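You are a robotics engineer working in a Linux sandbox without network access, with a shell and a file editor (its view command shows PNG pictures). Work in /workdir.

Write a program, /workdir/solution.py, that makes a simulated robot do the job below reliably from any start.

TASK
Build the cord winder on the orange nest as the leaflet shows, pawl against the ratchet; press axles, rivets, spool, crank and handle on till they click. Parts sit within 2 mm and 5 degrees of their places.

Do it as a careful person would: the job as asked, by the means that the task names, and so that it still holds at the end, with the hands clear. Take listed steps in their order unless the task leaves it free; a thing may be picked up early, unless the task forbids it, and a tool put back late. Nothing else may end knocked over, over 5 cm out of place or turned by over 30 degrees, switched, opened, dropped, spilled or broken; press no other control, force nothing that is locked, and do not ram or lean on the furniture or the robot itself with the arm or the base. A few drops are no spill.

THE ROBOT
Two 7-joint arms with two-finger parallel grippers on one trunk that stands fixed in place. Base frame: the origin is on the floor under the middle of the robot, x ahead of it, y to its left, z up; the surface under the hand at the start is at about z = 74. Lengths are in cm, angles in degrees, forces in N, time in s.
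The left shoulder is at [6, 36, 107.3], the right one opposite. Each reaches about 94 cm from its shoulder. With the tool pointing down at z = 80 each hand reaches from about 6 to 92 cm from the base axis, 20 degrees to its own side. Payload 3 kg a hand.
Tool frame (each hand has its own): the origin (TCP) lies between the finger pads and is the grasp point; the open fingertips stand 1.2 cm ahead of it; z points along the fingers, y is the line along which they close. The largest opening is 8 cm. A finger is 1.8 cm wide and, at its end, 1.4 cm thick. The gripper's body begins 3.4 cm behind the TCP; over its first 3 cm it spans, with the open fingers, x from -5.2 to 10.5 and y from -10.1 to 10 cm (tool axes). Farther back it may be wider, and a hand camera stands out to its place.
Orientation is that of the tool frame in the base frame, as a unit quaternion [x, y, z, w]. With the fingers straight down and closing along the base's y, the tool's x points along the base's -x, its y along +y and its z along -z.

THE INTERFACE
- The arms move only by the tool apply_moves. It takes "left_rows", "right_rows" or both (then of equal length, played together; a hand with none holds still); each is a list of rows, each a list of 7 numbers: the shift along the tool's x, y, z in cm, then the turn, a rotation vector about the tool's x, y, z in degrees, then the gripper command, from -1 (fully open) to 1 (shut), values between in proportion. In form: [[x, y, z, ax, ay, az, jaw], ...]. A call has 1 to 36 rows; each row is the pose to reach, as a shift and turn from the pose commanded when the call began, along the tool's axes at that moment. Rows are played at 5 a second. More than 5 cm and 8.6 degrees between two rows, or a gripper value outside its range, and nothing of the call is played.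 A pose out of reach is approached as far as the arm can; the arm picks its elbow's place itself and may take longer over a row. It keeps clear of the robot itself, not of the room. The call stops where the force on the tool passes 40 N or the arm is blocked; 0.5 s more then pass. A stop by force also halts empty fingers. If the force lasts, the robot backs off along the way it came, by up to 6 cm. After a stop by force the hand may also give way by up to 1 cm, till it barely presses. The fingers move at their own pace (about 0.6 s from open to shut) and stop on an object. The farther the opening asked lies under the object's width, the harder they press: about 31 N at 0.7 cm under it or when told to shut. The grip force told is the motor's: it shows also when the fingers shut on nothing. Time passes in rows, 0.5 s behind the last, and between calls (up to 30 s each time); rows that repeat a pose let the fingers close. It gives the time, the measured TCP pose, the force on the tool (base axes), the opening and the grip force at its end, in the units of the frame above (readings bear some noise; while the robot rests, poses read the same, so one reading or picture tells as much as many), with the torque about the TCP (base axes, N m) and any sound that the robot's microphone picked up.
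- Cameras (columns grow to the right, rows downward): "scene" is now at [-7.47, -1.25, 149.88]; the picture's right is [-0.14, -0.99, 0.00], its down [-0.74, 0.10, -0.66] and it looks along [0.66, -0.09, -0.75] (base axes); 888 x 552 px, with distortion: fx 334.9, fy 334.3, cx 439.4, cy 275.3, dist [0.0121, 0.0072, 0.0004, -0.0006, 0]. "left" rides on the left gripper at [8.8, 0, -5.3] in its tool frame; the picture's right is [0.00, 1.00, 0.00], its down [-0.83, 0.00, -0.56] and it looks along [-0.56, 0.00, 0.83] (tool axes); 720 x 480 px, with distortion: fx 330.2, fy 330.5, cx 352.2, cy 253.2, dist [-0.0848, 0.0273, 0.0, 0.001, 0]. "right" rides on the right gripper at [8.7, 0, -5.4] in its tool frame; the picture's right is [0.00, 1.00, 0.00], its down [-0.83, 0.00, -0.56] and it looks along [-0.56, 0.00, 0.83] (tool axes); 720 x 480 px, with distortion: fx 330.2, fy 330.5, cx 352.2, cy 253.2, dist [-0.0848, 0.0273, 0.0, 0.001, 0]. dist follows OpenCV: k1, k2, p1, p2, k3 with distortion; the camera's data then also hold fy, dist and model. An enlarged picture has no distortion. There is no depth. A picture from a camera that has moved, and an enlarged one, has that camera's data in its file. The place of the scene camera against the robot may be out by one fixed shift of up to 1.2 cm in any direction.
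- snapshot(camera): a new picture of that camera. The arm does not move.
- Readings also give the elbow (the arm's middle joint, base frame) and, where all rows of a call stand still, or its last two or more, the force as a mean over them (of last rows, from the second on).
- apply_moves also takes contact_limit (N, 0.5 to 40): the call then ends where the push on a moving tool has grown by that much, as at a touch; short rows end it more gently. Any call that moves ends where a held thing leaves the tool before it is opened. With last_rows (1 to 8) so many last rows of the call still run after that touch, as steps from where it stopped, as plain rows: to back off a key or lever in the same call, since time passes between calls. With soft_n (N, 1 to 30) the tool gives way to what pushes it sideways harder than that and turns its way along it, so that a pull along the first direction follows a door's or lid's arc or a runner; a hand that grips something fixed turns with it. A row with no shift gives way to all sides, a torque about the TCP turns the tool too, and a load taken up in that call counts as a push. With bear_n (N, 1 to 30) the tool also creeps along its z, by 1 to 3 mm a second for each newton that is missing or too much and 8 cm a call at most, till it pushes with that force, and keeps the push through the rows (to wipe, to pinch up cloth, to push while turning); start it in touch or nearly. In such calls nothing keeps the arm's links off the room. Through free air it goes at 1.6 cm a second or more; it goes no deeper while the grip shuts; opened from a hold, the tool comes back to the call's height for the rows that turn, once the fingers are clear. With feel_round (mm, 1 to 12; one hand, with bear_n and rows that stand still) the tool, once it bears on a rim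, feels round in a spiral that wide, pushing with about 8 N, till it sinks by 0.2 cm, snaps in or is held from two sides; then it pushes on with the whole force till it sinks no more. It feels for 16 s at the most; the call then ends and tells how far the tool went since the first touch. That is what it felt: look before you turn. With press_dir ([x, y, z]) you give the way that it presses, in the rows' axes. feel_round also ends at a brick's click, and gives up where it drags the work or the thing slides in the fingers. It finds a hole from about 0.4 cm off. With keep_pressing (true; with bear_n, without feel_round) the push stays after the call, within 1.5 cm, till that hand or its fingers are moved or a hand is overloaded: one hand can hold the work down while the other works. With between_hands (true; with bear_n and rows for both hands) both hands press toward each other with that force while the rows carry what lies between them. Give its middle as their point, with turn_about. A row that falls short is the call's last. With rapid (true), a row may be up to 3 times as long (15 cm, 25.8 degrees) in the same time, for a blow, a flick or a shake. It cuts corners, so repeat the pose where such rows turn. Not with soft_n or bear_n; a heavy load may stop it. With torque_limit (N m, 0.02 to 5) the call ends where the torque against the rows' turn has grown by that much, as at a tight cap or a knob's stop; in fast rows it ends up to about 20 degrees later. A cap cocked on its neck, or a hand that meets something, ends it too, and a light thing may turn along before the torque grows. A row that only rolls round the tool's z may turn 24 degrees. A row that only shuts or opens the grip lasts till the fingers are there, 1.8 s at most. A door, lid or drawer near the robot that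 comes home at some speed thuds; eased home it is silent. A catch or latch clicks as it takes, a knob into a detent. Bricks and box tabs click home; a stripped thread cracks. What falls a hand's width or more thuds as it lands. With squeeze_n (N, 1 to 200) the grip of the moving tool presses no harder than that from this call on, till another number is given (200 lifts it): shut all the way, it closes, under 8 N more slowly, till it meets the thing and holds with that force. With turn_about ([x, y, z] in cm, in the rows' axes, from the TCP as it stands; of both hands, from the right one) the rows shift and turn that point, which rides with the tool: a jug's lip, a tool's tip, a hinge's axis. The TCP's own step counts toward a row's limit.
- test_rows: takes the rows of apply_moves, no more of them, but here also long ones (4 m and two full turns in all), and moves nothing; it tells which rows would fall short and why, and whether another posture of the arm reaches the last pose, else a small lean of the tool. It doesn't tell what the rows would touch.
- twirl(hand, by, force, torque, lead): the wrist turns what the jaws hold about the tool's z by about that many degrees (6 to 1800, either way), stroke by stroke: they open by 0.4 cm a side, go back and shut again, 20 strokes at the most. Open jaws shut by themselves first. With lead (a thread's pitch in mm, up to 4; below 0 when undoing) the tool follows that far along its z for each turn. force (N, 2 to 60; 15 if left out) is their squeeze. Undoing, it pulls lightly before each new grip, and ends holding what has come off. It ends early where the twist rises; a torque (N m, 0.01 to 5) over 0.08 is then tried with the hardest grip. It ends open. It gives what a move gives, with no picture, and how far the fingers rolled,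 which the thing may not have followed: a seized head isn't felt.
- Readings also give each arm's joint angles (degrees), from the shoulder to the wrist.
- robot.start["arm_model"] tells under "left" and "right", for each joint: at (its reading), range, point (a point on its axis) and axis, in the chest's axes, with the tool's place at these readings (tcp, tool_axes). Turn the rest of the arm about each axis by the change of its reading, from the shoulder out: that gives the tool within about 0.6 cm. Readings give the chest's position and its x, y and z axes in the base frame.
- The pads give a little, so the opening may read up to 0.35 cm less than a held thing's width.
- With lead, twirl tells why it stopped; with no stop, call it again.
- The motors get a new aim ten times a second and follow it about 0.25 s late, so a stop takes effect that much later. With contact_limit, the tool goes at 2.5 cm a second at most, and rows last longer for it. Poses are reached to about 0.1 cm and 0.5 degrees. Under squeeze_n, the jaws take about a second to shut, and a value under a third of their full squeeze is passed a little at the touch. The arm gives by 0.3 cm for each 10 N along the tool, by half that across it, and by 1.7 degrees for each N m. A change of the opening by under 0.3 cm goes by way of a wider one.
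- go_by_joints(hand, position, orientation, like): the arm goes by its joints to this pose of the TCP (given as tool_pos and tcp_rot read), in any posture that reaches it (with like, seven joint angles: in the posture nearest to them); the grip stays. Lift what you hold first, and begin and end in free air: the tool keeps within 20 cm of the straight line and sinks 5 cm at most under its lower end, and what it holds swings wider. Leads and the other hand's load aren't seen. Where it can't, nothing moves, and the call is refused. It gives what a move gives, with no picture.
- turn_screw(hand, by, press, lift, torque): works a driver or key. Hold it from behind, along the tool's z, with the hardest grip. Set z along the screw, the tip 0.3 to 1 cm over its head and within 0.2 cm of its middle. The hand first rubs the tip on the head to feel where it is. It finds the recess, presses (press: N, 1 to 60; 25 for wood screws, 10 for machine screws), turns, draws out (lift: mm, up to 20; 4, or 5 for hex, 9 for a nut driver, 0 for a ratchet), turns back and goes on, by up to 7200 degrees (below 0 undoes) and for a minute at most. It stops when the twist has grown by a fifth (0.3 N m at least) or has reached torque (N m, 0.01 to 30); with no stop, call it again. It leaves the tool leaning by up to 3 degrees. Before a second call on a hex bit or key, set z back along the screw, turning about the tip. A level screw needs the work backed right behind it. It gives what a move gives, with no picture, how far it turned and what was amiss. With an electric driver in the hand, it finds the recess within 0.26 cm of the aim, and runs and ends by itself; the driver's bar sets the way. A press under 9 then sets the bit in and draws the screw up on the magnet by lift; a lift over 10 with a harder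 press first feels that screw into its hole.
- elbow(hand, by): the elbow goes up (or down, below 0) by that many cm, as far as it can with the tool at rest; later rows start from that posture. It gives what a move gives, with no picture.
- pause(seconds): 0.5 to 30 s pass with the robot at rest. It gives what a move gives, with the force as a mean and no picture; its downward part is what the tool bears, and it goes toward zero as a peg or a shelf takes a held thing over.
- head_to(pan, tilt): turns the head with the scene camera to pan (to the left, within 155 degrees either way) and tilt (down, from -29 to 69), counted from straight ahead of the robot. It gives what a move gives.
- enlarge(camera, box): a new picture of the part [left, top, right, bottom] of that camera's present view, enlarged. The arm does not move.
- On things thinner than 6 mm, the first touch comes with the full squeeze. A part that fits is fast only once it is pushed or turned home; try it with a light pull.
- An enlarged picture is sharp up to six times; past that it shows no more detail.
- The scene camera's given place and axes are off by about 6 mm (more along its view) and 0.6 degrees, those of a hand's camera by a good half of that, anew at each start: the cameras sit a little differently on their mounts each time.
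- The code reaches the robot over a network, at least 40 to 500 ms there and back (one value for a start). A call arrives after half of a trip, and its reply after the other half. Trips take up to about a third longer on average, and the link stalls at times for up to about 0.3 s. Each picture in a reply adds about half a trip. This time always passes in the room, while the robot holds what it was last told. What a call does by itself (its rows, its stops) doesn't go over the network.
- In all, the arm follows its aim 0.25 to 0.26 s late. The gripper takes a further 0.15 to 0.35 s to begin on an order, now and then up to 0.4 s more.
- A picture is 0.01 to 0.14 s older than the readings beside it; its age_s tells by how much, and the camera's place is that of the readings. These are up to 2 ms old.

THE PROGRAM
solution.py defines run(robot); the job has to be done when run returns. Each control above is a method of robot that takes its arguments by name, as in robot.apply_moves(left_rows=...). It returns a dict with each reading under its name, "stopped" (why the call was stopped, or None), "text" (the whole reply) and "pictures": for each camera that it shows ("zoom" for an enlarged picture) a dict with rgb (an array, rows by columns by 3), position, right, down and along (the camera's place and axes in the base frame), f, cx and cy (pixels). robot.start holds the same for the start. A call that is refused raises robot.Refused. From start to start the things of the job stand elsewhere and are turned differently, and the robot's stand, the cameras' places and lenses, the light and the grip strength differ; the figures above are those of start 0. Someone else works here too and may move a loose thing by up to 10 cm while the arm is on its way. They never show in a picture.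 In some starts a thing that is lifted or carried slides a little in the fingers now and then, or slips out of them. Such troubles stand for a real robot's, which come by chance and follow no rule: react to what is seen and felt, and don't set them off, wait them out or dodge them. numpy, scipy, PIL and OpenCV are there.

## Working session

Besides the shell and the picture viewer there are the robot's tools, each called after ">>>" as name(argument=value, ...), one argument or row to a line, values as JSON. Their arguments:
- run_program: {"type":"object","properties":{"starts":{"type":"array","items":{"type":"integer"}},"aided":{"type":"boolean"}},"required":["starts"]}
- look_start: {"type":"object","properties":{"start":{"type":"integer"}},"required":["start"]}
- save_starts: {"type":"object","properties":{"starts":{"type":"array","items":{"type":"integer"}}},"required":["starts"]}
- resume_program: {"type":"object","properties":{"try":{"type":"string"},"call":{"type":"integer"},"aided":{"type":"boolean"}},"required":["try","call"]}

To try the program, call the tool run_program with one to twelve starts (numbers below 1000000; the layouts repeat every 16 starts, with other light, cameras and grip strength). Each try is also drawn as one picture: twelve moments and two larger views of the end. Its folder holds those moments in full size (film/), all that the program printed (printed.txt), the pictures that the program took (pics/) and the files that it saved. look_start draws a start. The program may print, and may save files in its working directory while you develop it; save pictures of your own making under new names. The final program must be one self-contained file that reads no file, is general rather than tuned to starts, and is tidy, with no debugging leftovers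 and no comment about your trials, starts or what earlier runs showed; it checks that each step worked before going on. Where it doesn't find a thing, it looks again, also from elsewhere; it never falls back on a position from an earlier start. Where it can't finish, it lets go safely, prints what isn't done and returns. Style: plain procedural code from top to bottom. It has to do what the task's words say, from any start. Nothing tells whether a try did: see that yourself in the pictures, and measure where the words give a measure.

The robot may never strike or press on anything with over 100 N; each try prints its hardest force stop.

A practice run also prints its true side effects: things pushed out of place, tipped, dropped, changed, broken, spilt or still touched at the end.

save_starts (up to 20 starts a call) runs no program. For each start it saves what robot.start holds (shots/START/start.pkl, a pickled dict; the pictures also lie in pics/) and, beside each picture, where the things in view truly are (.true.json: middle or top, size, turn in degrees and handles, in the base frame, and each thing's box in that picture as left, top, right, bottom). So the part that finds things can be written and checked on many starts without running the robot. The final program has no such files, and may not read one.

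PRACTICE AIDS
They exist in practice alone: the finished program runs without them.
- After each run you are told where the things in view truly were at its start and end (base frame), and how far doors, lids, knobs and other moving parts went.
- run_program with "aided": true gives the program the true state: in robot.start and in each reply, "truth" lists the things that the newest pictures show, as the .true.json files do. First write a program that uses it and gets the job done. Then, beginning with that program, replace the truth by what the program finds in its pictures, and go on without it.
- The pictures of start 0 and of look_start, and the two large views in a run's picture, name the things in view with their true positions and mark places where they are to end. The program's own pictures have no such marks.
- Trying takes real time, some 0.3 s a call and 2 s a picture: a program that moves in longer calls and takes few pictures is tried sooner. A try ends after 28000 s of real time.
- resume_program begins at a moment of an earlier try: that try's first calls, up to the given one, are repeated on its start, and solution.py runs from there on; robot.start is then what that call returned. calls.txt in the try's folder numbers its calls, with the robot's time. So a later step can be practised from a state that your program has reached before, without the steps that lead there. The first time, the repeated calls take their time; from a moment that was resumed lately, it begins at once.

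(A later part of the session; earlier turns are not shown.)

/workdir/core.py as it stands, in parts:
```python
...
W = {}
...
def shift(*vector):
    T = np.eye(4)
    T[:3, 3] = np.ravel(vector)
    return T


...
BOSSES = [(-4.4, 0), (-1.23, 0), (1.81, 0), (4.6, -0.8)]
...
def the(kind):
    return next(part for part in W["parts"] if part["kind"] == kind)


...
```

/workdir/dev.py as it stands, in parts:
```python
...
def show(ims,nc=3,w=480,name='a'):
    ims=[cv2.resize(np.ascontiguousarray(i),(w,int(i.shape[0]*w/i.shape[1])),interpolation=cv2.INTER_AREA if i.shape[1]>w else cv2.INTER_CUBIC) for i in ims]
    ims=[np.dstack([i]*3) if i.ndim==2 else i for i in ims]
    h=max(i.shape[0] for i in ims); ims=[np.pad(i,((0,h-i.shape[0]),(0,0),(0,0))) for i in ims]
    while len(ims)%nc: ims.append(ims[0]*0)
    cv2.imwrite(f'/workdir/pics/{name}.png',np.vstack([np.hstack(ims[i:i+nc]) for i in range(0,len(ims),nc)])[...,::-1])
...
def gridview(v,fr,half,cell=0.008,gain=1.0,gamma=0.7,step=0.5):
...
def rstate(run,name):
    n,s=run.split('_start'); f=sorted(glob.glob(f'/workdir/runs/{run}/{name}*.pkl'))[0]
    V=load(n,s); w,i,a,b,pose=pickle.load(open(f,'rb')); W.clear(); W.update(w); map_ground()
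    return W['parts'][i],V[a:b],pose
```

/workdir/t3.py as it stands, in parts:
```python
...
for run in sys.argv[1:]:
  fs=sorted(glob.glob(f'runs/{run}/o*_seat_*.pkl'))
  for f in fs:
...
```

```bash
cd /workdir && ls runs/031_start104 | head -30; ls runs/031_start104/pics | head; ls runs/031_start104/pics | wc -l; ls runs/031_start104/pics | grep -c true; sed -n 885,1000p runs/031_start104/log.txt | cut -c1-210
```

```text
calls.txt
film
film.png
log.txt
o038_near_blue.jpg
o038_near_blue.pkl
o040_hand_blue.jpg
o040_hand_blue.pkl
o043_near_case.jpg
o043_near_case.pkl
o046_hand_case.jpg
o046_hand_case.pkl
o049_near_case.jpg
o049_near_case.pkl
o052_hand_case.jpg
o052_hand_case.pkl
o055_seat_case.jpg
o055_seat_case.pkl
o058_near_axle.jpg
o058_near_axle.pkl
o061_hand_axle.jpg
o061_hand_axle.pkl
o064_seat_axle.jpg
o064_seat_axle.pkl
o067_near_axle.jpg
o067_near_axle.pkl
o070_hand_axle.jpg
o070_hand_axle.pkl
o072_hand_axle.jpg
o072_hand_axle.pkl
000_left.json
000_left.png
000_right.json
000_right.png
000_scene.json
000_scene.png
003_zoom.json
003_zoom.png
008_zoom.json
008_zoom.png
448
0
[1005  1353 v129] SITS pawl [-0.02  0.02 -0.04] -0.4 agree 0.00 crisp 0.94 TRUTH d [ 0.02 -0.02  0.05] tilt 0.0/1 yaw -90.1/-89.0
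[1006  1353 v129] SITS pawl [-0.02  0.01 -0.02] 4.5 agree 0.00 crisp 0.90 TRUTH d [ 0.03 -0.08  0.06] tilt 0.0/1 yaw -94.2/-89.0
[1006  1353 v129] PAWL at -0.4
[1007  1353 v129] travel right [51.92, -17.22, 95.81] miss [-0.02 -0.01  0.03] [ 25   1  -2 134  -8  46  60] w 8.01  
[1008  1357 v129] travel right [44.01, -38.03, 104.04] miss [ 0.01 -0.03  0.04] [ -2 -27   0 151   0  56  -2] w 8.01  
[1009  1359 v129] travel left [47.79, 21.07, 93.52] miss [0.01 0.01 0.04] [ 19  -5   1 148 -14  36  50] w 8.03  
[1010  1362 v129] travel left [51.53, 4.19, 82.9] miss [0.01 0.01 0.  ] [ 41  23  -5 128 -26  24  89] w 8.03  
[1013  1365 v130] travel left [53.82, 12.79, 82.91] miss [-0.01  0.    0.01] [ 17  20   9 137  23  11 -56] w 8.03  
[1016  1371 v131] travel left [56.23, 7.12, 83.84] miss [-0.01 -0.01 -0.  ] [  31   25   -1  120    1   33 -136] w 8.03  
[1017  1376 v132] merits spacer [(0, 0.93), (1, 0.9), (1, 0.9), (85, 0.81), (1, 0.9)]
[1018  1376 v132] merits spacer [(0, 0.95), (2, 0.9), (2, 0.9), (77, 0.76), (2, 0.9)]
[1018  1376 v132] LOCATE spacer 0.79 [56.94  7.35 74.  ] 0 TRUTH d [-0.06 -0.05  0.  ] tilt 0.0/0 yaw -90.0/-120.0
[1020  1376 v132] PICK spacer left cost 2.31 w 1.2 lean 0 tip [0.   0.   0.15]
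[1022  1376 v132] travel left [56.91, 7.32, 80.88] miss [-0.03 -0.03  0.03] [ 28  30   0 119   0  30 -44] w 8.03  
[1022  1382 v132] travel left [56.91, 7.35, 78.84] miss [-0.03 -0.   -0.01] [ 28  32   0 118  -1  28 -44] w 8.03  
[1023  1383 v132] play left 2 {} [56.91, 7.35, 78.85] miss [-0.03 -0.   -0.  ] F [0.2, -0.5, 0.3] w 2.64  
[1024  1385 v133] still there spacer 0.84 0.87
[1024  1385 v133] play left 1 {'contact_limit': 4.0} [56.91, 7.35, 78.36] miss [-0.   -0.    0.01] F [0.6, -0.5, -1.4] w 2.64  
[1025  1386 v133] play left 1 {'contact_limit': 4.0} [56.93, 7.31, 77.83] miss [ 0.01 -0.04 -0.02] F [0.0, -0.9, 0.2] w 2.64  
[1026  1387 v133] play left 1 {'contact_limit': 4.0} [56.92, 7.27, 77.42] miss [-0.   -0.1   0.06] F [0.2, 0.6, -0.2] w 2.64  
[1026  1388 v133] play left 1 {'contact_limit': 4.0} [56.94, 7.37, 76.85] miss [ 0.01 -0.03  0.02] F [0.0, 0.2, -0.3] w 2.64  
[1027  1389 v133] play left 1 {'contact_limit': 4.0} [56.92, 7.35, 76.33] miss [-0.01 -0.05 -0.  ] F [0.3, -0.3, 0.2] w 2.64  
[1027  1390 v133] play left 1 {'contact_limit': 4.0} [56.95, 7.33, 75.83] miss [ 0.01 -0.07 -0.01] F [0.3, -0.3, 0.5] w 2.64  
[1028  1391 v133] play left 1 {'contact_limit': 4.0} [56.94, 7.35, 75.36] miss [ 0.   -0.06  0.01] F [0.4, 1.2, 0.0] w 2.64  
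[1029  1392 v133] play left 2 {} [56.95, 7.34, 75.37] miss [ 0.01 -0.07  0.02] F [0.1, -0.1, -0.2] w 1.08  
[1030  1393 v133] play left 6 {} [56.91, 7.36, 79.31] miss [-0.03 -0.05 -0.04] F [0.8, 0.4, 0.6] w 1.08  
[1032  1395 v133] travel left [47.62, -6.2, 79.37] miss [0.02 0.12 0.  ] [ 46  33   0 116   0  30 -44] w 1.08  
[1034  1398 v133] travel right [47.57, -18.71, 90.38] miss [-0.03  0.04  0.02] [  16    0    2  148   49   33 -113] w 8.01  
[1038  1403 v135] swung [ 0.   0.   2.4  2.4 70.  55.3 70. ] [1.06 1.06 1.07 1.07 1.11 1.15 1.11] [0.99 0.99 0.99 0.99 0.98 0.75 0.98]
[1038  1403 v135] IN HAND spacer score 0.85 moved(tool) [-0.034 -0.    -0.089] [0. 0. 0.] TRUTH d [ 0.04 -0.01 -0.01] tilt 0.3/0 yaw -104.7/-135.0
[1038  1403 v135] seating spacer 0.67
[1042  1403 v135] travel right [43.98, -38.06, 104.01] miss [-0.02 -0.06  0.01] [ -3 -27   0 151   0  56  -3] w 8.01  
[1043  1408 v135] play left 1 {} [47.56, -6.29, 83.31] miss [-0.04  0.03 -0.06] F [0.3, -0.1, -0.4] w 1.08  
[1044  1410 v135] travel left [63.99, -2.24, 83.6] miss [0.06 0.05 0.01] [ 32  42   1  91  -1  45 -40] w 1.08  
[1045  1411 v135] play left 1 {'contact_limit': 4.0} [63.95, -2.3, 82.8] miss [-0.03 -0.05 -0.04] F [1.0, 0.1, 0.0] w 1.08  
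[1046  1412 v135] play left 1 {'contact_limit': 4.0} [63.95, -2.24, 82.04] miss [-0.02  0.   -0.05] F [0.0, 0.3, -0.1] w 1.08  
[1047  1413 v135] play left 1 {'contact_limit': 4.0} [63.94, -2.24, 81.26] miss [-0.02  0.02 -0.07] F [0.2, 0.5, -0.2] w 1.08  
[1048  1414 v135] play left 1 {'contact_limit': 4.0} [63.98, -2.26, 80.51] miss [ 0.03  0.03 -0.08] F [-0.1, 0.6, 0.0] w 1.08  
[1048  1416 v135] play left 1 {'contact_limit': 4.0} [63.97, -2.36, 80.55] miss [ 0.03 -0.06 -0.05] F [0.1, -0.9, -0.7] w 1.08  
[1049  1416 v135] play left 1 {'contact_limit': 4.0} [63.97, -2.35, 80.53] miss [ 0.05 -0.08 -0.07] F [0.6, -0.8, -0.1] w 1.08  
[1050  1417 v135] play left 1 {'contact_limit': 4.0} [63.94, -2.22, 80.61] miss [0.03 0.02 0.01] F [0.9, -0.2, -0.8] w 1.08  
[1050  1418 v135]    sink 1.57 [0.01 0.07] [ 0.9 -0.2 -0.8] 
[1051  1418 v135] play left 3 {} [63.95, -2.24, 80.41] miss [0.04 0.   0.01] F [-0.3, 0.3, 0.1] w 1.08  
[1051  1420 v135]    sink 1.37 [0.02 0.05] [-0.14 -0.27 -0.35] 
[1053  1420 v135] play left 3 {} [63.93, -2.24, 80.2] miss [ 0.02  0.   -0.  ] F [0.4, 0.1, -0.2] w 1.08  
[1053  1421 v135]    sink 1.16 [-0.    0.05] [ 0.42 -0.11 -0.12] 
[1055  1421 v135] play left 3 {} [63.93, -2.24, 79.96] miss [ 0.02  0.   -0.04] F [1.2, -0.3, 0.9] w 1.08  
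[1055  1422 v135]    sink 0.92 [-0.    0.05] [-0.16 -0.27 -0.06] 
[1057  1422 v135] play left 3 {} [63.94, -2.23, 79.77] miss [ 0.03  0.01 -0.03] F [0.3, -0.1, -0.3] w 1.08  
[1057  1424 v135]    sink 0.73 [0.01 0.06] [-0.09  0.    0.05] 
[1058  1424 v135] play left 3 {} [63.95, -2.25, 79.57] miss [ 0.04 -0.01 -0.03] F [-0.1, 0.2, -0.4] w 1.08  
[1058  1425 v135]    sink 0.53 [0.02 0.04] [-0.21 -0.36 -0.35] 
[1059  1425 v135] play left 3 {} [63.94, -2.24, 79.37] miss [ 0.03  0.   -0.03] F [-0.5, -0.2, -0.1] w 1.08  
[1059  1426 v135]    sink 0.33 [0.01 0.05] [0.   0.   0.18] 
[1060  1426 v135] play left 3 {} [63.95, -2.25, 79.19] miss [ 0.04 -0.01 -0.01] F [-0.2, 0.4, 0.1] w 1.08  
[1060  1428 v135]    sink 0.15 [0.02 0.04] [-0.2   0.06 -0.23] 
[1062  1428 v135] play left 3 {} [63.94, -2.25, 79.0] miss [ 0.03 -0.01 -0.  ] F [0.3, -1.5, 1.7] w 1.08  
[1062  1429 v135]    sink -0.04 [0.01 0.04] [ 0.18 -0.34  1.06] 
[1065  1429 v135] play left 3 {} [63.93, -2.26, 79.0] miss [ 0.02 -0.02  0.2 ] F [0.5, 0.5, 5.3] w 1.08  
[1065  1431 v135]    sink -0.04 [-0.    0.03] [0.28 0.82 5.22] 
[1065  1431 v135] LOWER spacer -0.04 False
[1069  1431 v135] play left 4 {} [63.95, -2.27, 79.0] miss [ 0.04 -0.04  0.02] F [-0.4, 0.1, 2.9] w 1.08  
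[1069  1432 v135] MOUNTED spacer -0.04 True
[1072  1432 v135] play left 2 {} [63.91, -2.27, 78.92] miss [-0.04  0.   -0.08] F [0.6, 0.7, 0.6] w 1.86  
[1073  1434 v135] play left 7 {} [63.87, -2.24, 82.32] miss [-0.04  0.04 -0.1 ] F [-1.4, -0.3, -0.7] w 1.86  
[1074  1436 v135] travel left [53.97, 17.92, 93.17] miss [ 0.03  0.04 -0.01] [ 22   5  -1 134   0  39 -16] w 1.86  
[1075  1438 v135] travel left [43.96, 38.06, 104.03] miss [-0.04  0.06  0.03] [ -3 -27   0 151   0  56  -2] w 1.86  
[1076  1440 v135] travel right [54.8, -20.47, 97.9] miss [-0.04  0.04 -0.03] [ 15   0   1 132   0  46 -80] w 8.01  
[1078  1443 v135] travel right [65.69, -2.99, 91.82] miss [0.03 0.05 0.03] [  26   32    2   95   -1   52 -165] w 8.01  
[1081  1448 v136] travel right [56.94, -7.56, 87.5] miss [ 0.   -0.   -0.03] [ 29  19   0 130   1  16  -2] w 8.01  
[1084  1454 v137] travel right [59.92, 3.58, 87.55] miss [0.   0.01 0.02] [ 42  35  -3  96 -15  51 109] w 8.01  
[1086  1459 v138] SITS spacer [-0.02  0.02 -0.06] 4.3 agree 0.63 crisp 0.91 TRUTH d [-0.04 -0.07 -0.02] tilt 0.0/0 yaw -85.3/-120.0
[1086  1459 v138] CASE [ 0.011 -0.016  0.   ] 0.24 0.87 0.97 TRUTH d [-0.02  0.    0.  ] tilt 0.0/0 yaw -89.7/-90.0
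[1086  1459 v138] CHECKPOINT s9 call 877
[1086  1459 v138] RSS 303 cpu 145
[1088  1459 v138] travel right [51.89, -17.25, 95.79] miss [-0.05 -0.03  0.05] [ 25   1  -1 134  -8  46  60] w 8.01  
[1089  1463 v138] travel right [43.95, -38.04, 104.03] miss [-0.05 -0.04  0.03] [ -3 -27   0 151   0  56  -3] w 8.01  
[1090  1465 v138] travel left [60.41, 30.74, 93.43] miss [ 0.04 -0.03 -0.05] [  4   8   1 130  -9  35  29] w 1.86  
[1091  1467 v138] travel left [76.69, 23.51, 82.87] miss [-0.    0.03 -0.03] [ 15  43  -5  94 -10  32  50] w 1.86  
[1092  1469 v138] play left 2 {} [76.68, 23.49, 82.83] miss [-0.01  0.01 -0.07] F [-0.1, -0.8, 0.3] w 8.01  
[1095  1472 v139] travel left [78.97, 32.04, 82.85] miss [-0.03 -0.05 -0.05] [ -2  46   5  87  13  39 -69] w 8.01  
[1098  1478 v140] travel left [81.4, 26.42, 83.83] miss [-0.01 -0.01 -0.01] [   6   54    1   68   -2   56 -156] w 8.01  
[1100  1483 v141] merits spacer [(0, 0.94), (0, 0.89), (0, 0.89), (85, 0.8), (1, 0.89)]
[1100  1483 v141] merits spacer [(0, 0.95), (1, 0.9), (1, 0.9), (78, 0.76), (1, 0.9)]
[1100  1483 v141] LOCATE spacer 0.81 [82.15 26.64 74.  ] 0 TRUTH d [ 0.05 -0.06  0.  ] tilt 0.0/0 yaw -90.0/-179.0
[1101  1483 v141] PICK spacer left cost 2.41 w 1.2 lean 0 tip [0.   0.   0.15]
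[1103  1483 v141] travel left [82.15, 26.65, 78.89] miss [-0.    0.01  0.04] [  6  62   0  62  -1  55 -67] w 8.01  
[1103  1487 v141] play left 2 {} [82.15, 26.65, 78.88] miss [-0.    0.01  0.03] F [-0.5, -0.2, 0.8] w 2.65  
[1104  1489 v142] still there spacer 0.9 0.99
[1105  1489 v142] play left 1 {'contact_limit': 4.0} [82.15, 26.65, 78.44] miss [-0.  0.  0.] F [-0.1, 1.0, 0.6] w 2.65  
[1105  1491 v142] play left 1 {'contact_limit': 4.0} [82.14, 26.66, 77.98] miss [-0.01  0.01 -0.02] F [-0.4, 0.6, 0.8] w 2.65  
[1105  1492 v142] play left 1 {'contact_limit': 4.0} [82.15, 26.67, 77.59] miss [-0.    0.03  0.02] F [-0.2, 0.2, -0.7] w 2.65  
[1106  1492 v142] play left 1 {'contact_limit': 4.0} [82.17, 26.68, 77.12] miss [0.01 0.05 0.01] F [-0.1, 0.0, 0.9] w 2.65  
[1106  1494 v142] play left 1 {'contact_limit': 4.0} [82.15, 26.66, 76.67] miss [0.   0.05 0.  ] F [-0.5, 0.8, -0.6] w 2.65  
[1106  1494 v142] play left 1 {'contact_limit': 4.0} [82.16, 26.68, 76.23] miss [ 0.01  0.07 -0.  ] F [0.0, 0.1, -0.1] w 2.65  
[1107  1495 v142] play left 1 {'contact_limit': 4.0} [82.17, 26.67, 75.83] miss [0.02 0.08 0.04] F [0.5, 0.9, 0.2] w 2.65  
[1107  1496 v142] play left 1 {'contact_limit': 4.0} [82.09, 26.65, 75.4] miss [-0.05  0.07  0.06] F [-0.3, -1.4, 0.4] w 2.65  
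[1108  1497 v142] play left 1 {'contact_limit': 4.0} [82.18, 26.66, 75.29] miss [ 0.02  0.09 -0.03] F [0.0, 0.6, -0.4] w 2.65  
[1108  1498 v142] play left 1 {'contact_limit': 4.0} [82.18, 26.67, 75.29] miss [ 0.03  0.1  -0.06] F [0.5, -0.1, -0.7] w 2.65  
[1108  1499 v142] play left 1 {'contact_limit': 4.0} [82.18, 26.56, 75.4] miss [0.04 0.01 0.03] F [0.0, 0.0, 0.3] w 2.65  
[1109  1500 v142] play left 2 {} [82.18, 26.57, 75.39] miss [0.04 0.02 0.02] F [-0.5, 0.5, -0.7] w 1.1  
[1111  1502 v142] play left 6 {} [82.13, 26.56, 79.36] miss [-0.01  0.01 -0.01] F [-0.9, -0.9, -0.9] w 1.1  
[1112  1504 v142] play left 1 {} [82.16, 26.55, 83.39] miss [ 0.02 -0.    0.02] F [-0.3, 0.4, -0.1] w 1.1  
[1114  1505 v142] travel left [64.88, 10.05, 83.34] miss [ 0.   -0.05 -0.05] [ 22  34   1 105  -2  39 -57] w 1.1  
[1115  1507 v142] travel left [47.64, -6.34, 83.37] miss [ 0.04  0.03 -0.  ] [ 44  28   1 117  -1  34 -43] w 1.1  
[1116  1510 v142] travel left [47.61, -6.3, 79.41] miss [0.01 0.07 0.02] [ 45  33   0 116   0  30 -44] w 1.1  
[1119  1512 v142] travel right [47.54, -18.75, 90.4] miss [-0.06 -0.    0.03] [  16    0    2  148   49   32 -113] w 8.01  
[1121  1516 v144] swung [ 0.   0.   1.6  1.6 39.  72.3 72.3] [1.34 1.34 1.35 1.35 1.42 1.37 1.37] [0.99 0.99 0.99 0.99 0.85 0.99 0.99]
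[1121  1516 v144] IN HAND spacer score 0.88 moved(tool) [-0.042  0.    -0.03 ] [0. 0. 0.] TRUTH d [ 0.01 -0.    0.04] tilt 0.2/0 yaw -105.2/165.0
[1122  1516 v144] seating spacer 0.7
[1125  1516 v144] travel right [43.97, -38.06, 104.0] miss [-0.03 -0.06 -0.  ] [ -3 -27   0 151   0  56  -3] w 8.01  
[1126  1522 v144] travel left [63.21, -8.14, 83.65] miss [ 0.02  0.01 -0.  ] [ 35  47   2  82  -2  50 -65] w 1.1  
[1127  1524 v144] play left 1 {'contact_limit': 4.0} [63.21, -8.12, 82.94] miss [0.01 0.02 0.05] F [-0.5, -0.1, 0.7] w 1.1  
[1127  1525 v144] play left 1 {'contact_limit': 4.0} [63.22, -8.13, 82.15] miss [0.02 0.02 0.05] F [-1.0, 0.0, 0.0] w 1.1  
[1128  1526 v144] play left 1 {'contact_limit': 4.0} [63.2, -8.15, 81.41] miss [0.02 0.01 0.08] F [-0.4, 0.0, 0.6] w 1.1  
[1129  1527 v144] play left 1 {'contact_limit': 4.0} [63.27, -8.16, 80.6] miss [ 0.09 -0.    0.05] F [0.1, -0.2, 0.0] w 1.1  
```

```bash
cd /workdir && cat dev.py; ls runs/031_start104/*seat*.pkl | xargs -n1 basename | tr '\n' ' '; grep -n "SITS yellow\|SITS green\|SITS blue\|SITS crank\|SITS spool\|SITS handle\|SITS cover" runs/031_start104/log.txt | cut -c1-200
```

```text
import pickle,glob,os,json,time
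import core
from core import *
np.set_printoptions(suppress=True,linewidth=170,precision=3)
def rundir(n,s=None):
    return sorted(glob.glob(f'/workdir/runs/{int(n):03d}_start'+('*' if s is None else str(s))))[0]
def load(n,s=None,name='W'):
    d=rundir(n,s)
    V,cam=pickle.load(open(d+'/views.pkl','rb'))
    W.clear()
    if os.path.exists(f'{d}/{name}.pkl'): W.update(pickle.load(open(f'{d}/{name}.pkl','rb')))
    W['camera']=cam
    fs=sorted(glob.glob(d+'/pics/*zoom.png'),key=lambda f:int(os.path.basename(f).split('_')[0]))[-len(V):]
    for v,f in zip(V,fs):
        v['file']=f; correct(v)
        if 'hands' not in v and 'opening' in v:
            if 'tool' not in v: v['tool']=v['given']@inverse(LENS); v['tool'][:3,3]=v['tcp']
            v['hands']=[(v['tool'],v['opening'])]
    for c in cam.values(): c.setdefault('white',np.ones(3))
    W.setdefault('parts',[])
    return Lazy(V)
class Lazy(list):
    def __getitem__(s,i):
        r=list.__getitem__(s,i)
        for v in (r if isinstance(r,list) else [r]):
            if 'rgb' not in v: v['rgb']=cv2.imread(v['file'])[...,::-1].copy()
        return r
def truth(s):
    th={}
    for c in ['scene','left','right']:
        for t in json.load(open(f'/workdir/shots/{s%16}/pics/000_{c}.true.json'))['things']: th[(t['name'],tuple(t['centre']))]=t
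    return list(th.values())
def show(ims,nc=3,w=480,name='a'):
    ims=[cv2.resize(np.ascontiguousarray(i),(w,int(i.shape[0]*w/i.shape[1])),interpolation=cv2.INTER_AREA if i.shape[1]>w else cv2.INTER_CUBIC) for i in ims]
    ims=[np.dstack([i]*3) if i.ndim==2 else i for i in ims]
    h=max(i.shape[0] for i in ims); ims=[np.pad(i,((0,h-i.shape[0]),(0,0),(0,0))) for i in ims]
    while len(ims)%nc: ims.append(ims[0]*0)
    cv2.imwrite(f'/workdir/pics/{name}.png',np.vstack([np.hstack(ims[i:i+nc]) for i in range(0,len(ims),nc)])[...,::-1])
def survey_data(s):
    s%=16
    V=load(11 if s in (0,1,2,3,5,6,7) else 12,s)
    return V[W['n0']:]
def gridview(v,fr,half,cell=0.008,gain=1.0,gamma=0.7,step=0.5):
    rgb,seen,pts=top_view(v,fr,half,cell)
    im=(255*np.clip(rgb/255.*gain,0,1)**gamma).astype(np.uint8)[::-1].copy()
    H,Wd=im.shape[:2]; ov=im.copy()
    for x in np.arange(-20,20,step):
        c=int(round((x+half[0])/cell)); r=H-1-int(round((x+half[1])/cell))
        cv2.line(ov,(c,0),(c,H),(0,255,255),1); cv2.line(ov,(0,r),(Wd,r),(0,255,255),1)
    im=cv2.addWeighted(im,0.65,ov,0.35,0)
    for x in np.arange(-20,20,step):
        c=int(round((x+half[0])/cell)); r=H-1-int(round((x+half[1])/cell))
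        if abs(x/step/2-round(x/step/2))<0.01:
            cv2.putText(im,'%g'%x,(c+2,H-5),0,0.5,(255,255,0),1); cv2.putText(im,'%g'%x,(2,r-2),0,0.5,(255,255,0),1)
    return im
def facing(v,p):
    d=unit(np.r_[(p-v['T'][:3,3])[:2],0]); fr=shift(p); fr[:3,:3]=np.c_[np.cross(d,UP),UP,-d]; return fr
def overlay(v,kind,pose,pieces=None,size=240):
    k=size/v['rgb'].shape[1]
    im=cv2.resize(np.ascontiguousarray((255*(v['rgb']/255.)**0.75).astype(np.uint8)),None,fx=k,fy=k,interpolation=cv2.INTER_CUBIC)
    lk=cv2.resize(np.dstack([np.uint8(127+127*v['like'])]*3),None,fx=k,fy=k,interpolation=cv2.INTER_NEAREST)
    if pose is not None:
        _,px,_,_=outline(v,pieces or SHAPE[kind],pose,400)
        for p in (px+0.5)*k-0.5:
            for a in (im,lk): cv2.circle(a,(int(p[0]*16),int(p[1]*16)),8,(255,0,255),-1,shift=4)
    return im,lk
def survey_state(s):
    V=survey_data(s); W.update(pickle.load(open(f'pics/W{s}.pkl','rb')))
    return V
def state(n,name):
    """Loads a recorded measurement: returns part, views, pose."""
    d=rundir(n); f=sorted(glob.glob(f'{d}/{name}*.pkl'))[0]
    V=load(n); w,i,a,b,pose=pickle.load(open(f,'rb')); W.clear(); W.update(w); map_ground()
    return W['parts'][i],V[a:b],pose
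def ckpt(run,name):
    W.clear(); W.update(pickle.load(open(f'/workdir/runs/{run}/{name}.pkl','rb'))); map_ground()
def rstate(run,name):
    n,s=run.split('_start'); f=sorted(glob.glob(f'/workdir/runs/{run}/{name}*.pkl'))[0]
    V=load(n,s); w,i,a,b,pose=pickle.load(open(f,'rb')); W.clear(); W.update(w); map_ground()
    return W['parts'][i],V[a:b],pose
o055_seat_case.pkl o064_seat_axle.pkl o075_seat_axle.pkl o084_seat_axle.pkl o093_seat_axle.pkl o102_seat_blue.pkl o111_seat_yellow.pkl o120_seat_pawl.pkl o129_seat_green.pkl o129_seat_pawl.pkl o138_seat_spacer.pkl o147_seat_spacer.pkl o156_seat_cover.pkl o165_seat_rivet.pkl o174_seat_rivet.pkl o183_seat_rivet.pkl o194_seat_rivet.pkl o203_seat_crank.pkl o212_seat_spool.pkl o221_seat_handle.pkl 615:[ 711   998 v102] SITS blue [ 0.04  0.01 -0.03] 0.1 agree 0.93 crisp 0.88 TRUTH d [-0.06 -0.01  0.06] tilt 0.0/0 yaw -89.7/-54.0
703:[ 829  1114 v111] SITS yellow [ 0.02 -0.09 -0.03] 0.4 agree 0.94 crisp 0.88 TRUTH d [-0.02 -0.01  0.06] tilt 0.0/1 yaw -89.6/91.0
881:[1005  1353 v129] SITS green [ 0.08 -0.   -0.02] -0.1 agree 0.93 crisp 0.85 TRUTH d [ 0.01 -0.04  0.08] tilt 0.0/1 yaw -89.7/63.0
1111:[1232  1674 v156] SITS cover [-0.01 -0.01 -0.05] 0.1 agree 0.69 crisp 0.88 TRUTH d [ 0.04 -0.06 -0.09] tilt 0.0/0 yaw -89.8/-90.0
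1453:[1686  2220 v203] SITS crank [ 0.02 -0.   -0.01] -0.2 agree 0.92 crisp 0.95 
1516:[1764  2313 v212] SITS spool [-0.03  0.01 -0.03] 0.3 agree 0.87 crisp 0.85 
1580:[1840  2403 v221] SITS handle [-0.02 -0.06 -0.05] 3.3 agree 0.82 crisp 0.97 
```

```bash
cd /workdir && cat src/15_shapes.py src/35_fit.py
```

```text
# ---------------------------------------------------------------- shapes, as lists of convex pieces

def lathe(*profile, at=(0, 0), sides=32):
    """A convex round piece from (radius, height) pairs."""
    angles = np.arange(sides) * 2 * np.pi / sides
    return np.vstack([np.c_[at[0] + r * np.cos(angles), at[1] + r * np.sin(angles), np.full(sides, z)]
                      for r, z in profile])


def rod(radius, low, high, at=(0, 0), sides=32):
    return lathe((radius, low), (radius, high), at=at, sides=sides)


def prism(corners, low, high):
    return np.array([[x, y, z] for z in (low, high) for x, y in corners], float)


def block(xs, ys, zs):
    return np.array([[x, y, z] for x in xs for y in ys for z in zs], float)


def teeth(count, phase, tooth):
    return [apply(spin(phase + 360 * k / count), tooth) for k in range(count)]


def cog(pitch_radius, low, high):
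    """One tooth of a spur gear, pointing along x."""
    flank = [(-0.2, 0.11), (0, 0.1), (0.13, 0.04)]
    body = prism([(pitch_radius + r, side * w) for r, w in flank for side in (-1, 1)], low + 0.1, high - 0.1)
    return np.vstack([body, prism([(pitch_radius - 0.2, 0), (pitch_radius + 0.11, 0)], low, high)])


def shell(high):
    """The outline of the case and of its cover."""
    return np.vstack([rod(r, 0, high, (side * (8 - r), end * (2.9 - r)), 16)
                      for side, r in ((-1, 1.1), (1, 0.3)) for end in (-1, 1)])


def skin(pieces, spacing):
    """Points spread over the faces of convex pieces."""
    points = []
    for piece in pieces:
        for a, b, c in piece[ConvexHull(piece).simplices]:
            count = int(np.ceil(max(map(np.linalg.norm, (b - a, c - a, c - b))) / spacing * 1.3))
            i, j = np.tril_indices(count + 1)
            points.append(a + np.outer(i - j, b - a) / count + np.outer(j, c - a) / count)
    points = np.vstack(points)
    return points[np.unique(np.floor(points / spacing * 1.5), axis=0, return_index=True)[1]]


BOSSES = [(-4.4, 0), (-1.23, 0), (1.81, 0), (4.6, -0.8)]
POSTS = [(-7, 1.9), (7, 1.9), (-7, -1.9), (7, -1.9)]
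HOLES = [(at, 0.75 - 0.4 * (k % 2)) for k, at in enumerate(BOSSES)] + [(at, 0.27) for at in POSTS]
CRANK_PIN = (0, -2.9)
SHAFT = lathe((0.7, 0.6), (0.7, 3.6), (0.62, 3.7))
SHAPE = {
    "case": [shell(1.0), rod(0.17, 0.2, 1.75, (4.65, 1.15), 8)] + [rod(0.5, 0.2, 3.4, at) for at in POSTS],
    "cover": [shell(2.7)],
    "axle": [lathe((0.21, 0), (0.3, 0.12), (0.3, 3.27), (0.2, 3.42), sides=16), rod(0.55, 0.7, 0.85)],
    "rivet": [lathe((0.14, 0), (0.22, 0.1), (0.22, 1.0), sides=16), lathe((0.64, 1.0), (0.64, 1.75), (0.48, 1.9))],
    "blue": [lathe((2.2, 0), (2.3, 0.1), (2.3, 0.5), (2.2, 0.6)), SHAFT],
    "yellow": [rod(1.7, 0, 0.6), rod(1.13, 0.6, 1.28), SHAFT],
    "green": [rod(0.98, 0.03, 0.7), lathe((1.9, 0.7), (2.0, 0.8), (2.0, 1.2), (1.9, 1.3))],
    "pawl": [rod(0.65, 0, 1.3), np.vstack([rod(0.46, 0.03, 0.56), rod(0.22, 0.03, 0.56, (-0.93, 2.07), 12)]),
             prism([(-1.43, 1.68), (-1.43, 1.73), (-1.1, 2.0), (-1.0, 1.7)], 0.03, 0.56)],
    "spacer": [rod(0.6, 0, 0.8)],
    "crank": [rod(1.08, 0, 1.58), np.vstack([rod(1.08, 1.12, 1.58), rod(0.64, 1.12, 1.58, CRANK_PIN)]),
              lathe((0.28, 1.58), (0.28, 2.55), (0.17, 2.8), at=CRANK_PIN, sides=16)],
    "spool": [rod(1.0, 0, 0.1), rod(2.2, 0.1, 0.3), rod(2.07, 0.3, 2.2), rod(2.2, 2.2, 2.4)],
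    "handle": [lathe((0.9, 0), (0.9, 2.1), (0.8, 2.27), (0.62, 2.39))],
}
TOOTHED = {
    "blue": [rod(2.06, 0, 0.6), SHAFT] + teeth(30, 0, cog(2.25, 0, 0.6)),
    "green": [rod(1.76, 0.7, 1.3), SHAPE["green"][0]] + teeth(26, 0, cog(1.95, 0.7, 1.3)),
    "yellow": [rod(1.45, 0, 0.6), *SHAPE["yellow"][1:]]
    + teeth(16, -2, prism([(1.8, -0.06), (1.79, 0.0), (1.34, 0.55), (1.4, -0.05)], 0, 0.6)),
}
PITCH = {"blue": 360 / 30, "green": 360 / 26, "yellow": 360 / 16}
COUNT = {"case": 1, "spool": 1, "blue": 1, "green": 1, "yellow": 1, "handle": 1, "spacer": 2, "cover": 1,
         "crank": 1, "pawl": 1, "rivet": 4, "axle": 4}
COLOUR = {"blue": "blue", "green": "green", "yellow": "yellow", "spacer": "yellow", "handle": "red", "spool": "spool",
          "case": "plain", "axle": "steel", "rivet": "plain", "pawl": "plain", "crank": "plain", "cover": "clear"}
MIDDLE = {kind: np.array(point, float) for kind, point in {
    "case": (0, 0, 0.7), "cover": (0, 0, 1.35), "axle": (0, 0, 1.55), "rivet": (0, 0, 1.3), "blue": (0, 0, 0.9),
    "yellow": (0, 0, 1.15), "green": (0, 0, 0.85), "pawl": (-0.22, 0.45, 0.5), "spacer": (0, 0, 0.4),
    "crank": (0, -0.7, 1.05), "spool": (0, 0, 1.25), "handle": (0, 0, 1.2)}.items()}
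SIZE = {kind: np.linalg.norm(np.vstack(SHAPE[kind]) - MIDDLE[kind], axis=1).max() for kind in SHAPE}
SKIN = {kind: skin(SHAPE[kind], 0.15 + 0.012 * SIZE[kind]) for kind in SHAPE}
SKIN["case"][(abs(SKIN["case"] - [0, 0, 1]) < [7.5, 2.6, 0.01]).all(1), 2] = 0.2
SKIN["case"] = np.vstack([SKIN["case"], skin([rod(0.62, 0.2, 1.0, at, 16) for at in BOSSES], 0.2)])
HEIGHT = {kind: np.vstack(SHAPE[kind])[:, 2].max() for kind in SHAPE}
BORE = {"spool": 0.7, "handle": 0.3}
ROUND = set(SHAPE) - {"case", "cover", "pawl", "crank"}
SLIM = ("axle", "rivet", "spacer", "handle")

# The bench's fixture, in the frame of the nest.
NEST = block((-10, 10), (-4.8, 4.8), (-PLATE, 0))
TRAYS = [block(xs, (-6, 11), (-PLATE, 0)) for xs in ((-31.5, -13.5), (13.5, 31.5))]
OTHER_KIT = [block((-70, -35.9), (-7, 12.9), (-PLATE, 0.55)), block((-70, -37.6), (-5, 12), (0, 3.3)),
             block((-70, -52), (12, 20), (-PLATE, 2.6)), block((-70, -53), (-1, 3), (0, 7.5))]
PINS = [lathe((0.4, 0), (0.4, 0.35), (0.1, 0.85), at=at, sides=12)
        for at in ((-8, 3), (-8, -3), (6, 3.35), (6, -3.35), (8.45, 0))] \
    + [rod(0.26, 0, 0.42, (-28.8 + 4.2 * k, 2.5), 12) for k in range(4)] \
    + [rod(0.26, 0, 0.8, at, 12) for at in ((16.8, 6.6), (18.1, -2), (26.6, -2))] \
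    + [rod(0.62, 0, 0.7, at, 12) for at in ((22.5, 7.05), (28.2, 7.8))]
MARKS = [rod(0.33, 0, 0.08, at[:2], 12) for at in SCREWS] \
    + [rod(0.33, 0, 0.08, (side * x, y), 12) for side in (-1, 1) for x in (14.3, 30.7) for y in (-5.2, 10.2)] \
    + [rod(0.36, 0, 0, (-28.8 + 4.2 * k, y), 12) for k in range(4) for y in (-3, 8)]
LEAFLET_LEAN = 27
OTHER_LEAFLET = shift(-67.5, 24, -PLATE) @ turn([-LEAFLET_LEAN, 0, 0])

# The gripper, in the frame of the tool: one finger with its pad at y = 0, and the body.
PAD = np.array([(side * (0.45 + 0.45 * np.cos(a)), TIP - 0.45 + 0.45 * np.sin(a))
                for side in (-1, 1) for a in np.radians([0, 22, 45, 68, 90])] + [(-0.9, -0.9), (0.9, -0.9)])
FINGER = [np.array([(x, y, z) for x, z in PAD for y in (0, 1.42)]), block((-1.05, 1.05), (0.3, 2.1), (-1.7, -0.9)),
          block((-1.05, 1.05), (0.6, 2.7), (-3.4, -1.7))]
BODY = [block((-2.2, 2.2), (-10.1, 10.1), (-6.4, -3.4)), block((-3.3, 3.3), (-10.4, 10.4), (-13, -6.4)),
        block((-5.2, 0), (-1.7, 1.7), (-8, -3.4)), block((5.5, 10.5), (-2.2, 2.2), (-9, -3.4)),
        block((0, 7), (-1.2, 1.2), (-11, -6)), block((-5.5, 5.5), (-8, 8), (-26, -13))]
PAD_RIM = np.vstack([PAD, [(x, z) for x in (-0.9, 0.9) for z in (-0.35, 0.2)], [(-0.15, TIP), (0.15, TIP)]])
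FINGER_SKIN = np.vstack([[(x, y, z) for x, z in PAD_RIM for y in np.linspace(0, 1.42, 6)], skin(FINGER[1:], 1.1)])
BODY_SKIN = np.vstack(BODY + [skin(BODY[:-1], 2.2), skin(BODY[-1:], 5)])


def fingers(points, opening):
    """Points on one finger, placed on both fingers at an opening."""
    return [(points + [0, opening / 2, 0]) * [1, side, 1] for side in (-1, 1)]


def gripper_skin(opening):
    return np.vstack(fingers(FINGER_SKIN, opening) + [BODY_SKIN])


def middle_of(part):
    return apply(part["pose"], MIDDLE[part["kind"]])


def tilt_of(pose):
    return angle_between(pose[:3, 2], UP)


# ---------------------------------------------------------------- fitting shapes to pictures

FLAT = np.eye(6)[[0, 1, 5]]
LEVEL = np.eye(6)[[0, 1, 2, 5]]
FINE = (0.15, 0.1, 0.07, 0.05)

# The ways in which a part may lie other than upright: how far it is tipped, and which of its sides is then down.
LYING = {"case": [], "cover": [], "crank": [(25, -90), (90, -9), (90, -171), (162, 90)],
         "pawl": [(90, 35), (90, -157), (170, 118)]}
LYING.update({kind: [(tilt, 0) for tilt in tilts] for kind, tilts in {
    "axle": (65, 95, 180), "rivet": (55, 90, 180), "blue": (30, 65, 117, 180), "yellow": (30, 70, 108, 180),
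    "green": (30, 65, 180), "spacer": (35, 90), "spool": (35, 90, 180), "handle": (35, 90, 180)}.items()})
SIGHT_STEPS = 0.15 * np.arange(1, 13)[:, None] ** 1.4


def concealed(view, points):
    """Which points lie behind known things, as a camera sees them."""
    sight = view["T"][:3, 3] - points
    lines = points[:, None] + (sight / np.linalg.norm(sight, axis=1)[:, None])[:, None] * SIGHT_STEPS
    return (view["heights"][cells(lines)] > np.maximum(lines[..., 2], W["table"]) + 0.1).any(1)


def outline(view, pieces, pose, count):
    """Points on the visible outline of a shape, with their pixels and outward normals, and the shape's mask."""
    into_camera = inverse(view["T"]) @ pose
    mask, starts, ends = np.zeros(view["rgb"].shape[:2], np.uint8), [], []
    for piece in pieces:
        local = apply(into_camera, piece)
        pixels = local[:, :2] / local[:, 2:] * view["f"] + view["centre"]
        order = cv2.convexHull(np.float32(pixels), returnPoints=False)[:, 0]
        cv2.fillConvexPoly(mask, np.int32(np.round(pixels[order] * 16)), 1, shift=4)
        starts.append(local[order])
        ends.append(local[np.r_[order[1:], order[0]]])
    starts, ends = np.vstack(starts), np.vstack(ends)
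    runs = ends[:, :2] / ends[:, 2:] - starts[:, :2] / starts[:, 2:]
    lengths = np.linalg.norm(runs, axis=1) + 1e-12
    along = np.interp((np.arange(count) + 0.5) / count * lengths.sum(), np.r_[0, np.cumsum(lengths)],
                      np.arange(len(runs) + 1))
    edge = along.astype(int)
    local = starts[edge] + (ends - starts)[edge] * (along - edge)[:, None]
    normals = runs[edge, ::-1] * [1, -1] / lengths[edge, None]
    pixels = local[:, :2] / local[:, 2:] * view["f"] + view["centre"]
    points = apply(view["T"], local)
    keep_these = (sample(mask, pixels + 2 * normals) == 0) & in_picture(view, pixels, 2) & ~concealed(view, points)
    return points[keep_these], pixels[keep_these], normals[keep_these], mask


def edge_offsets(view, pixels, normals, reach, sharp):
    """How far out from each outline point the picture shows the part's edge, in pixels, and how clearly."""
    span, width = int(np.ceil(reach / view["cell"])), max(2, int(round(min(reach, 0.22) / view["cell"])))
    lines = pixels[:, None] + normals[:, None] * (np.arange(-span - width, span + width) + 0.5)[:, None]
    sums = np.pad(np.cumsum(sample(view["like"], lines, cv2.BORDER_CONSTANT), 1), ((0, 0), (1, 0))) / width
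    inner, outer = sums[:, width:-width] - sums[:, :-2 * width], sums[:, 2 * width:] - sums[:, width:-width]
    response = np.sqrt(np.clip(inner + 0.05, 0, 1) * np.clip(0.05 - outer, 0, 1)) - 0.05
    if sharp:
        colours = sample(view["smooth"], lines)
        steps = np.linalg.norm(np.diff(colours, axis=1), axis=2)[:, width - 1:2 * span + width] * view["grain"]
        free = sample(view["free"], lines[:, width - 1:2 * span + width], cv2.BORDER_CONSTANT) > 0.99
        response = (0.6 * np.maximum(response, 0) + 0.4 + 0.1 * (inner - outer)) * steps / (steps + 0.4) * free
    offsets = np.arange(-span, span + 1)
    response = np.maximum(response, 0) * np.exp(-0.5 * (offsets / span) ** 2)
    best = np.clip(response.argmax(1), 1, 2 * span - 1)
    before, peak, after = (response[np.arange(len(best)), best + k] for k in (-1, 0, 1))
    return offsets[best] + np.clip((before - after) / (2 * (before - 2 * peak + after) - 1e-9), -1, 1), peak


def fit(kind, pose, views, reaches, freedom=np.eye(6), sharp=False, pieces=None):
    """Moves a pose till the shape's outline lies on the part's edges; freedom spans the shifts and turns allowed."""
    pieces = pieces or SHAPE[kind]
    for reach in reaches:
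        pivot, slopes, gaps, weights = apply(pose, MIDDLE[kind]), [], [], []
        for view in views:
            points, pixels, normals, _ = outline(view, pieces, pose, 100 + 25 * int(SIZE[kind]) + 12 * len(pieces))
            if len(points):
                offsets, clear = edge_offsets(view, pixels, normals, reach, sharp)
                depth = (points - view["T"][:3, 3]) @ view["T"][:3, 2]
                forward = -(normals * (pixels - view["centre"])).sum(1) / view["f"]
                outward = np.c_[normals, forward] @ view["T"][:3, :3].T
                slopes.append(np.c_[outward, np.cross(points - pivot, outward) / SIZE[kind]] @ freedom.T)
                gaps.append(offsets * depth / view["f"])
                weights.append(clear)
        if not slopes:
            break
        slopes, gaps, weights = np.vstack(slopes), np.concatenate(gaps), np.concatenate(weights)
        step = np.zeros(len(freedom))
        for _ in range(3):
            trust = weights / (1 + ((gaps - slopes @ step) / (0.3 * reach)) ** 2)
            step = np.linalg.solve((slopes.T * trust) @ slopes + 0.3 * np.eye(len(step)), (slopes.T * trust) @ gaps)
        step = step @ freedom
        pose = shift(pivot + step[:3]) @ turn(np.degrees(step[3:] / SIZE[kind])) @ shift(-pivot) @ pose
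    return pose


def agreement(kind, pose, views, pieces=None):
    """How well a shape at a pose covers what looks like the part, and nothing else (0 to 1)."""
    body = apply(pose, SKIN[kind][::1 + len(SKIN[kind]) // 300])
    hits = misses = 1e-9
    for view in views:
        mask = paint(np.zeros(view["like"].shape, np.uint8), view, pieces or SHAPE[kind], pose, 1)
        near = cv2.dilate(mask, np.ones((2 * int(0.7 / view["cell"]) + 1,) * 2, np.uint8)) > mask
        inside = view["like"][mask > 0]
        against = np.maximum(-inside, 0).sum() - len(inside) * concealed(view, body).mean()
        hits += np.maximum(inside, 0).sum() * view["cell"] ** 2
        misses += (max(against, 0) + np.maximum(view["like"][near], 0).sum() + 0.05 * len(inside)) * view["cell"] ** 2
    return hits / (hits + misses)


def crispness(kind, pose, views, pieces=None):
    """How much of a shape's outline lies on sharp edges in the pictures (0 to 1)."""
    total, count = 0, 1e-9
    for view in views:
        _, pixels, normals, _ = outline(view, pieces or SHAPE[kind], pose, 400 if pieces else 200)
        if len(pixels):
            lines = pixels[:, None] + normals[:, None] * np.arange(-4.5, 5)[:, None] * max(1, 0.02 / view["cell"])
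            steps = np.linalg.norm(np.diff(sample(view["smooth"], lines), axis=1), axis=2)
            steps = np.maximum(steps[:, 3:6].max(1) - 0.7 * np.minimum(steps[:, 0], steps[:, -1]), 0)
            free = sample(view["free"], lines, cv2.BORDER_CONSTANT).min(1) > 0.99
            rarity = free / ((normals @ normals.T) ** 8).sum(1)
            total, count = total + rarity @ (steps ** 2 / (steps ** 2 + 0.15 ** 2)), count + rarity.sum()
    return total / count


def merit(kind, pose, views):
    """How good a reading of the pictures a pose is (up to 1)."""
    unlikely = max(implausibility(kind, pose) - 0.1, 0)
    return (agreement(kind, pose, views) + crispness(kind, pose, views)) / 2 - 0.3 * unlikely


def patches(kind, point, views, cell, slack=1.2, but=None):
    """The surroundings of a point in some pictures, prepared for the fit of a part."""
    radius = SIZE[kind] + slack + 0.6
    out = [patch(view, point, radius, int(2 * radius / cell)) for view in views]
    heights = relief(but, [0.1], "cover")[0.1]
    for view in out:
        likeness(view, COLOUR[kind], but)
        view["heights"] = heights
        view["smooth"] = cv2.GaussianBlur(np.sqrt(np.float32(view["rgb"])), (0, 0), 0.8 * view["grain"])
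    return out


def attitudes(kind):
    """For each way in which a part may lie, the upright one first, its turns about the vertical."""
    ways = []
    for tilt, side in [(0, 0)] + LYING[kind]:
        step = 10 if SIZE[kind] > 5 else 360 if kind in ROUND and tilt % 180 == 0 else 30
        ways.append([spin(angle) @ turn([0, tilt, 0]) @ spin(-side) for angle in range(0, 360, step)])
    return ways


def level_under(point):
    """The height of the table or the plate under a point."""
    x, y, _ = apply(inverse(W["nest"]), point)
    tops = [p[-1, 2] for p in (NEST, *TRAYS, OTHER_KIT[0]) if p[0, 0] < x < p[-1, 0] and p[0, 1] < y < p[-1, 1]]
    return W["nest"][2, 3] + max(tops, default=-PLATE)


def implausibility(kind, pose):
    """How far a pose sinks into the bench or floats over it, in cm."""
    points = apply(inverse(W["nest"]) @ pose, SKIN[kind])
    gaps = points[:, 2] + PLATE
    for piece in (NEST, *TRAYS, OTHER_KIT[0], *PINS):
        inset = np.array([0.1, 0.1, 0]) * (len(piece) > 8)
        outside = np.maximum(piece.min(0) + inset - points, points - piece.max(0) + inset)
        gaps = np.minimum(gaps, outside.max(1))
    return max(-gaps.min(), min(gaps.min(), 0.5))


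def settled(kind, pose):
    """The nearest pose in which a part rests on a level surface, on a face that lies under its middle."""
    middle, corners = apply(pose, MIDDLE[kind]), np.vstack(SHAPE[kind])
    faces = ConvexHull(apply(pose, corners) - middle).equations
    face = faces[np.argmin(faces[:, 3] / np.minimum(faces[:, 2], -1e-6))]
    pose = shift(middle) @ swing(face[:3], -UP) @ shift(-middle) @ pose
    return shift(0, 0, level_under(middle) - apply(pose, corners)[:, 2].min()) @ pose


def search(kind, point, views, tries=2, guess=None):
    """The likely poses of a part near a point: one that stands upright, and the best for each way to lie."""
    def best(poses):
        return max(poses, key=lambda pose: merit(kind, pose, views))

    ways = [sorted((shift(point) @ attitude @ shift(-MIDDLE[kind]) for attitude in way),
                   key=lambda pose: -agreement(kind, pose, views))
            for way in attitudes(kind)]
    standing = best([fit(kind, fit(kind, settled(kind, pose), views, (0.8, 0.5), FLAT), views, (0.3, 0.2), FLAT, True)
                     for pose in ways[0][:3 * tries]])
    poses = [standing] + [best([fit(kind, pose, views, (0.7, 0.4), LEVEL) for pose in way[:tries]])
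                          for way in ways[0 if "change" in views[0] else 1:]]
    return [standing] + [fit(kind, fit(kind, pose, views, (0.5, 0.3)), views, (0.3, 0.2, 0.15), sharp=True)
                         for pose in poses + [guess] * (guess is not None)]


def likeliest(kind, poses, views):
    """The merit and the pose of the best of some poses, of which the first stands upright."""
    merits = [merit(kind, pose, views) + 0.05 * (k == 0) for k, pose in enumerate(poses)]
    log("merits", kind, [(round(tilt_of(pose)), round(float(m), 2)) for pose, m in zip(poses, merits)])  #DBG
    return max(merits), poses[np.argmax(merits)]
```

```bash
cd /workdir && cat > e.py <<'EOF'
from dev import *
import re,sys,core
core.record=lambda *a:None
core.log=lambda *a:None
run=sys.argv[1]
names=[os.path.basename(f)[:-4] for f in sorted(glob.glob(f'runs/{run}/o*_seat_*.pkl'))]
names=names[[n.endswith('pawl') for n in names].index(True):]
ims=[]
for name in names:
    if name.endswith('green'): continue
    part,views,pose=rstate(run,name)
    pawl=the('pawl'); seat=W['case']@shift(*BOSSES[3],1.23)
    fr=W['case']@shift(3.4,0.3,1.8)
    v=views[0]
    ims.append(gridview(v,fr,(2.2,2.2),0.015,gain=1.3,step=50))
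    cv2.putText(ims[-1],name[5:],(3,15),0,0.5,(255,0,255),1)
show(ims,4,290)
EOF
timeout 300 python3 e.py 031_start104
```

```text
(no output)
```

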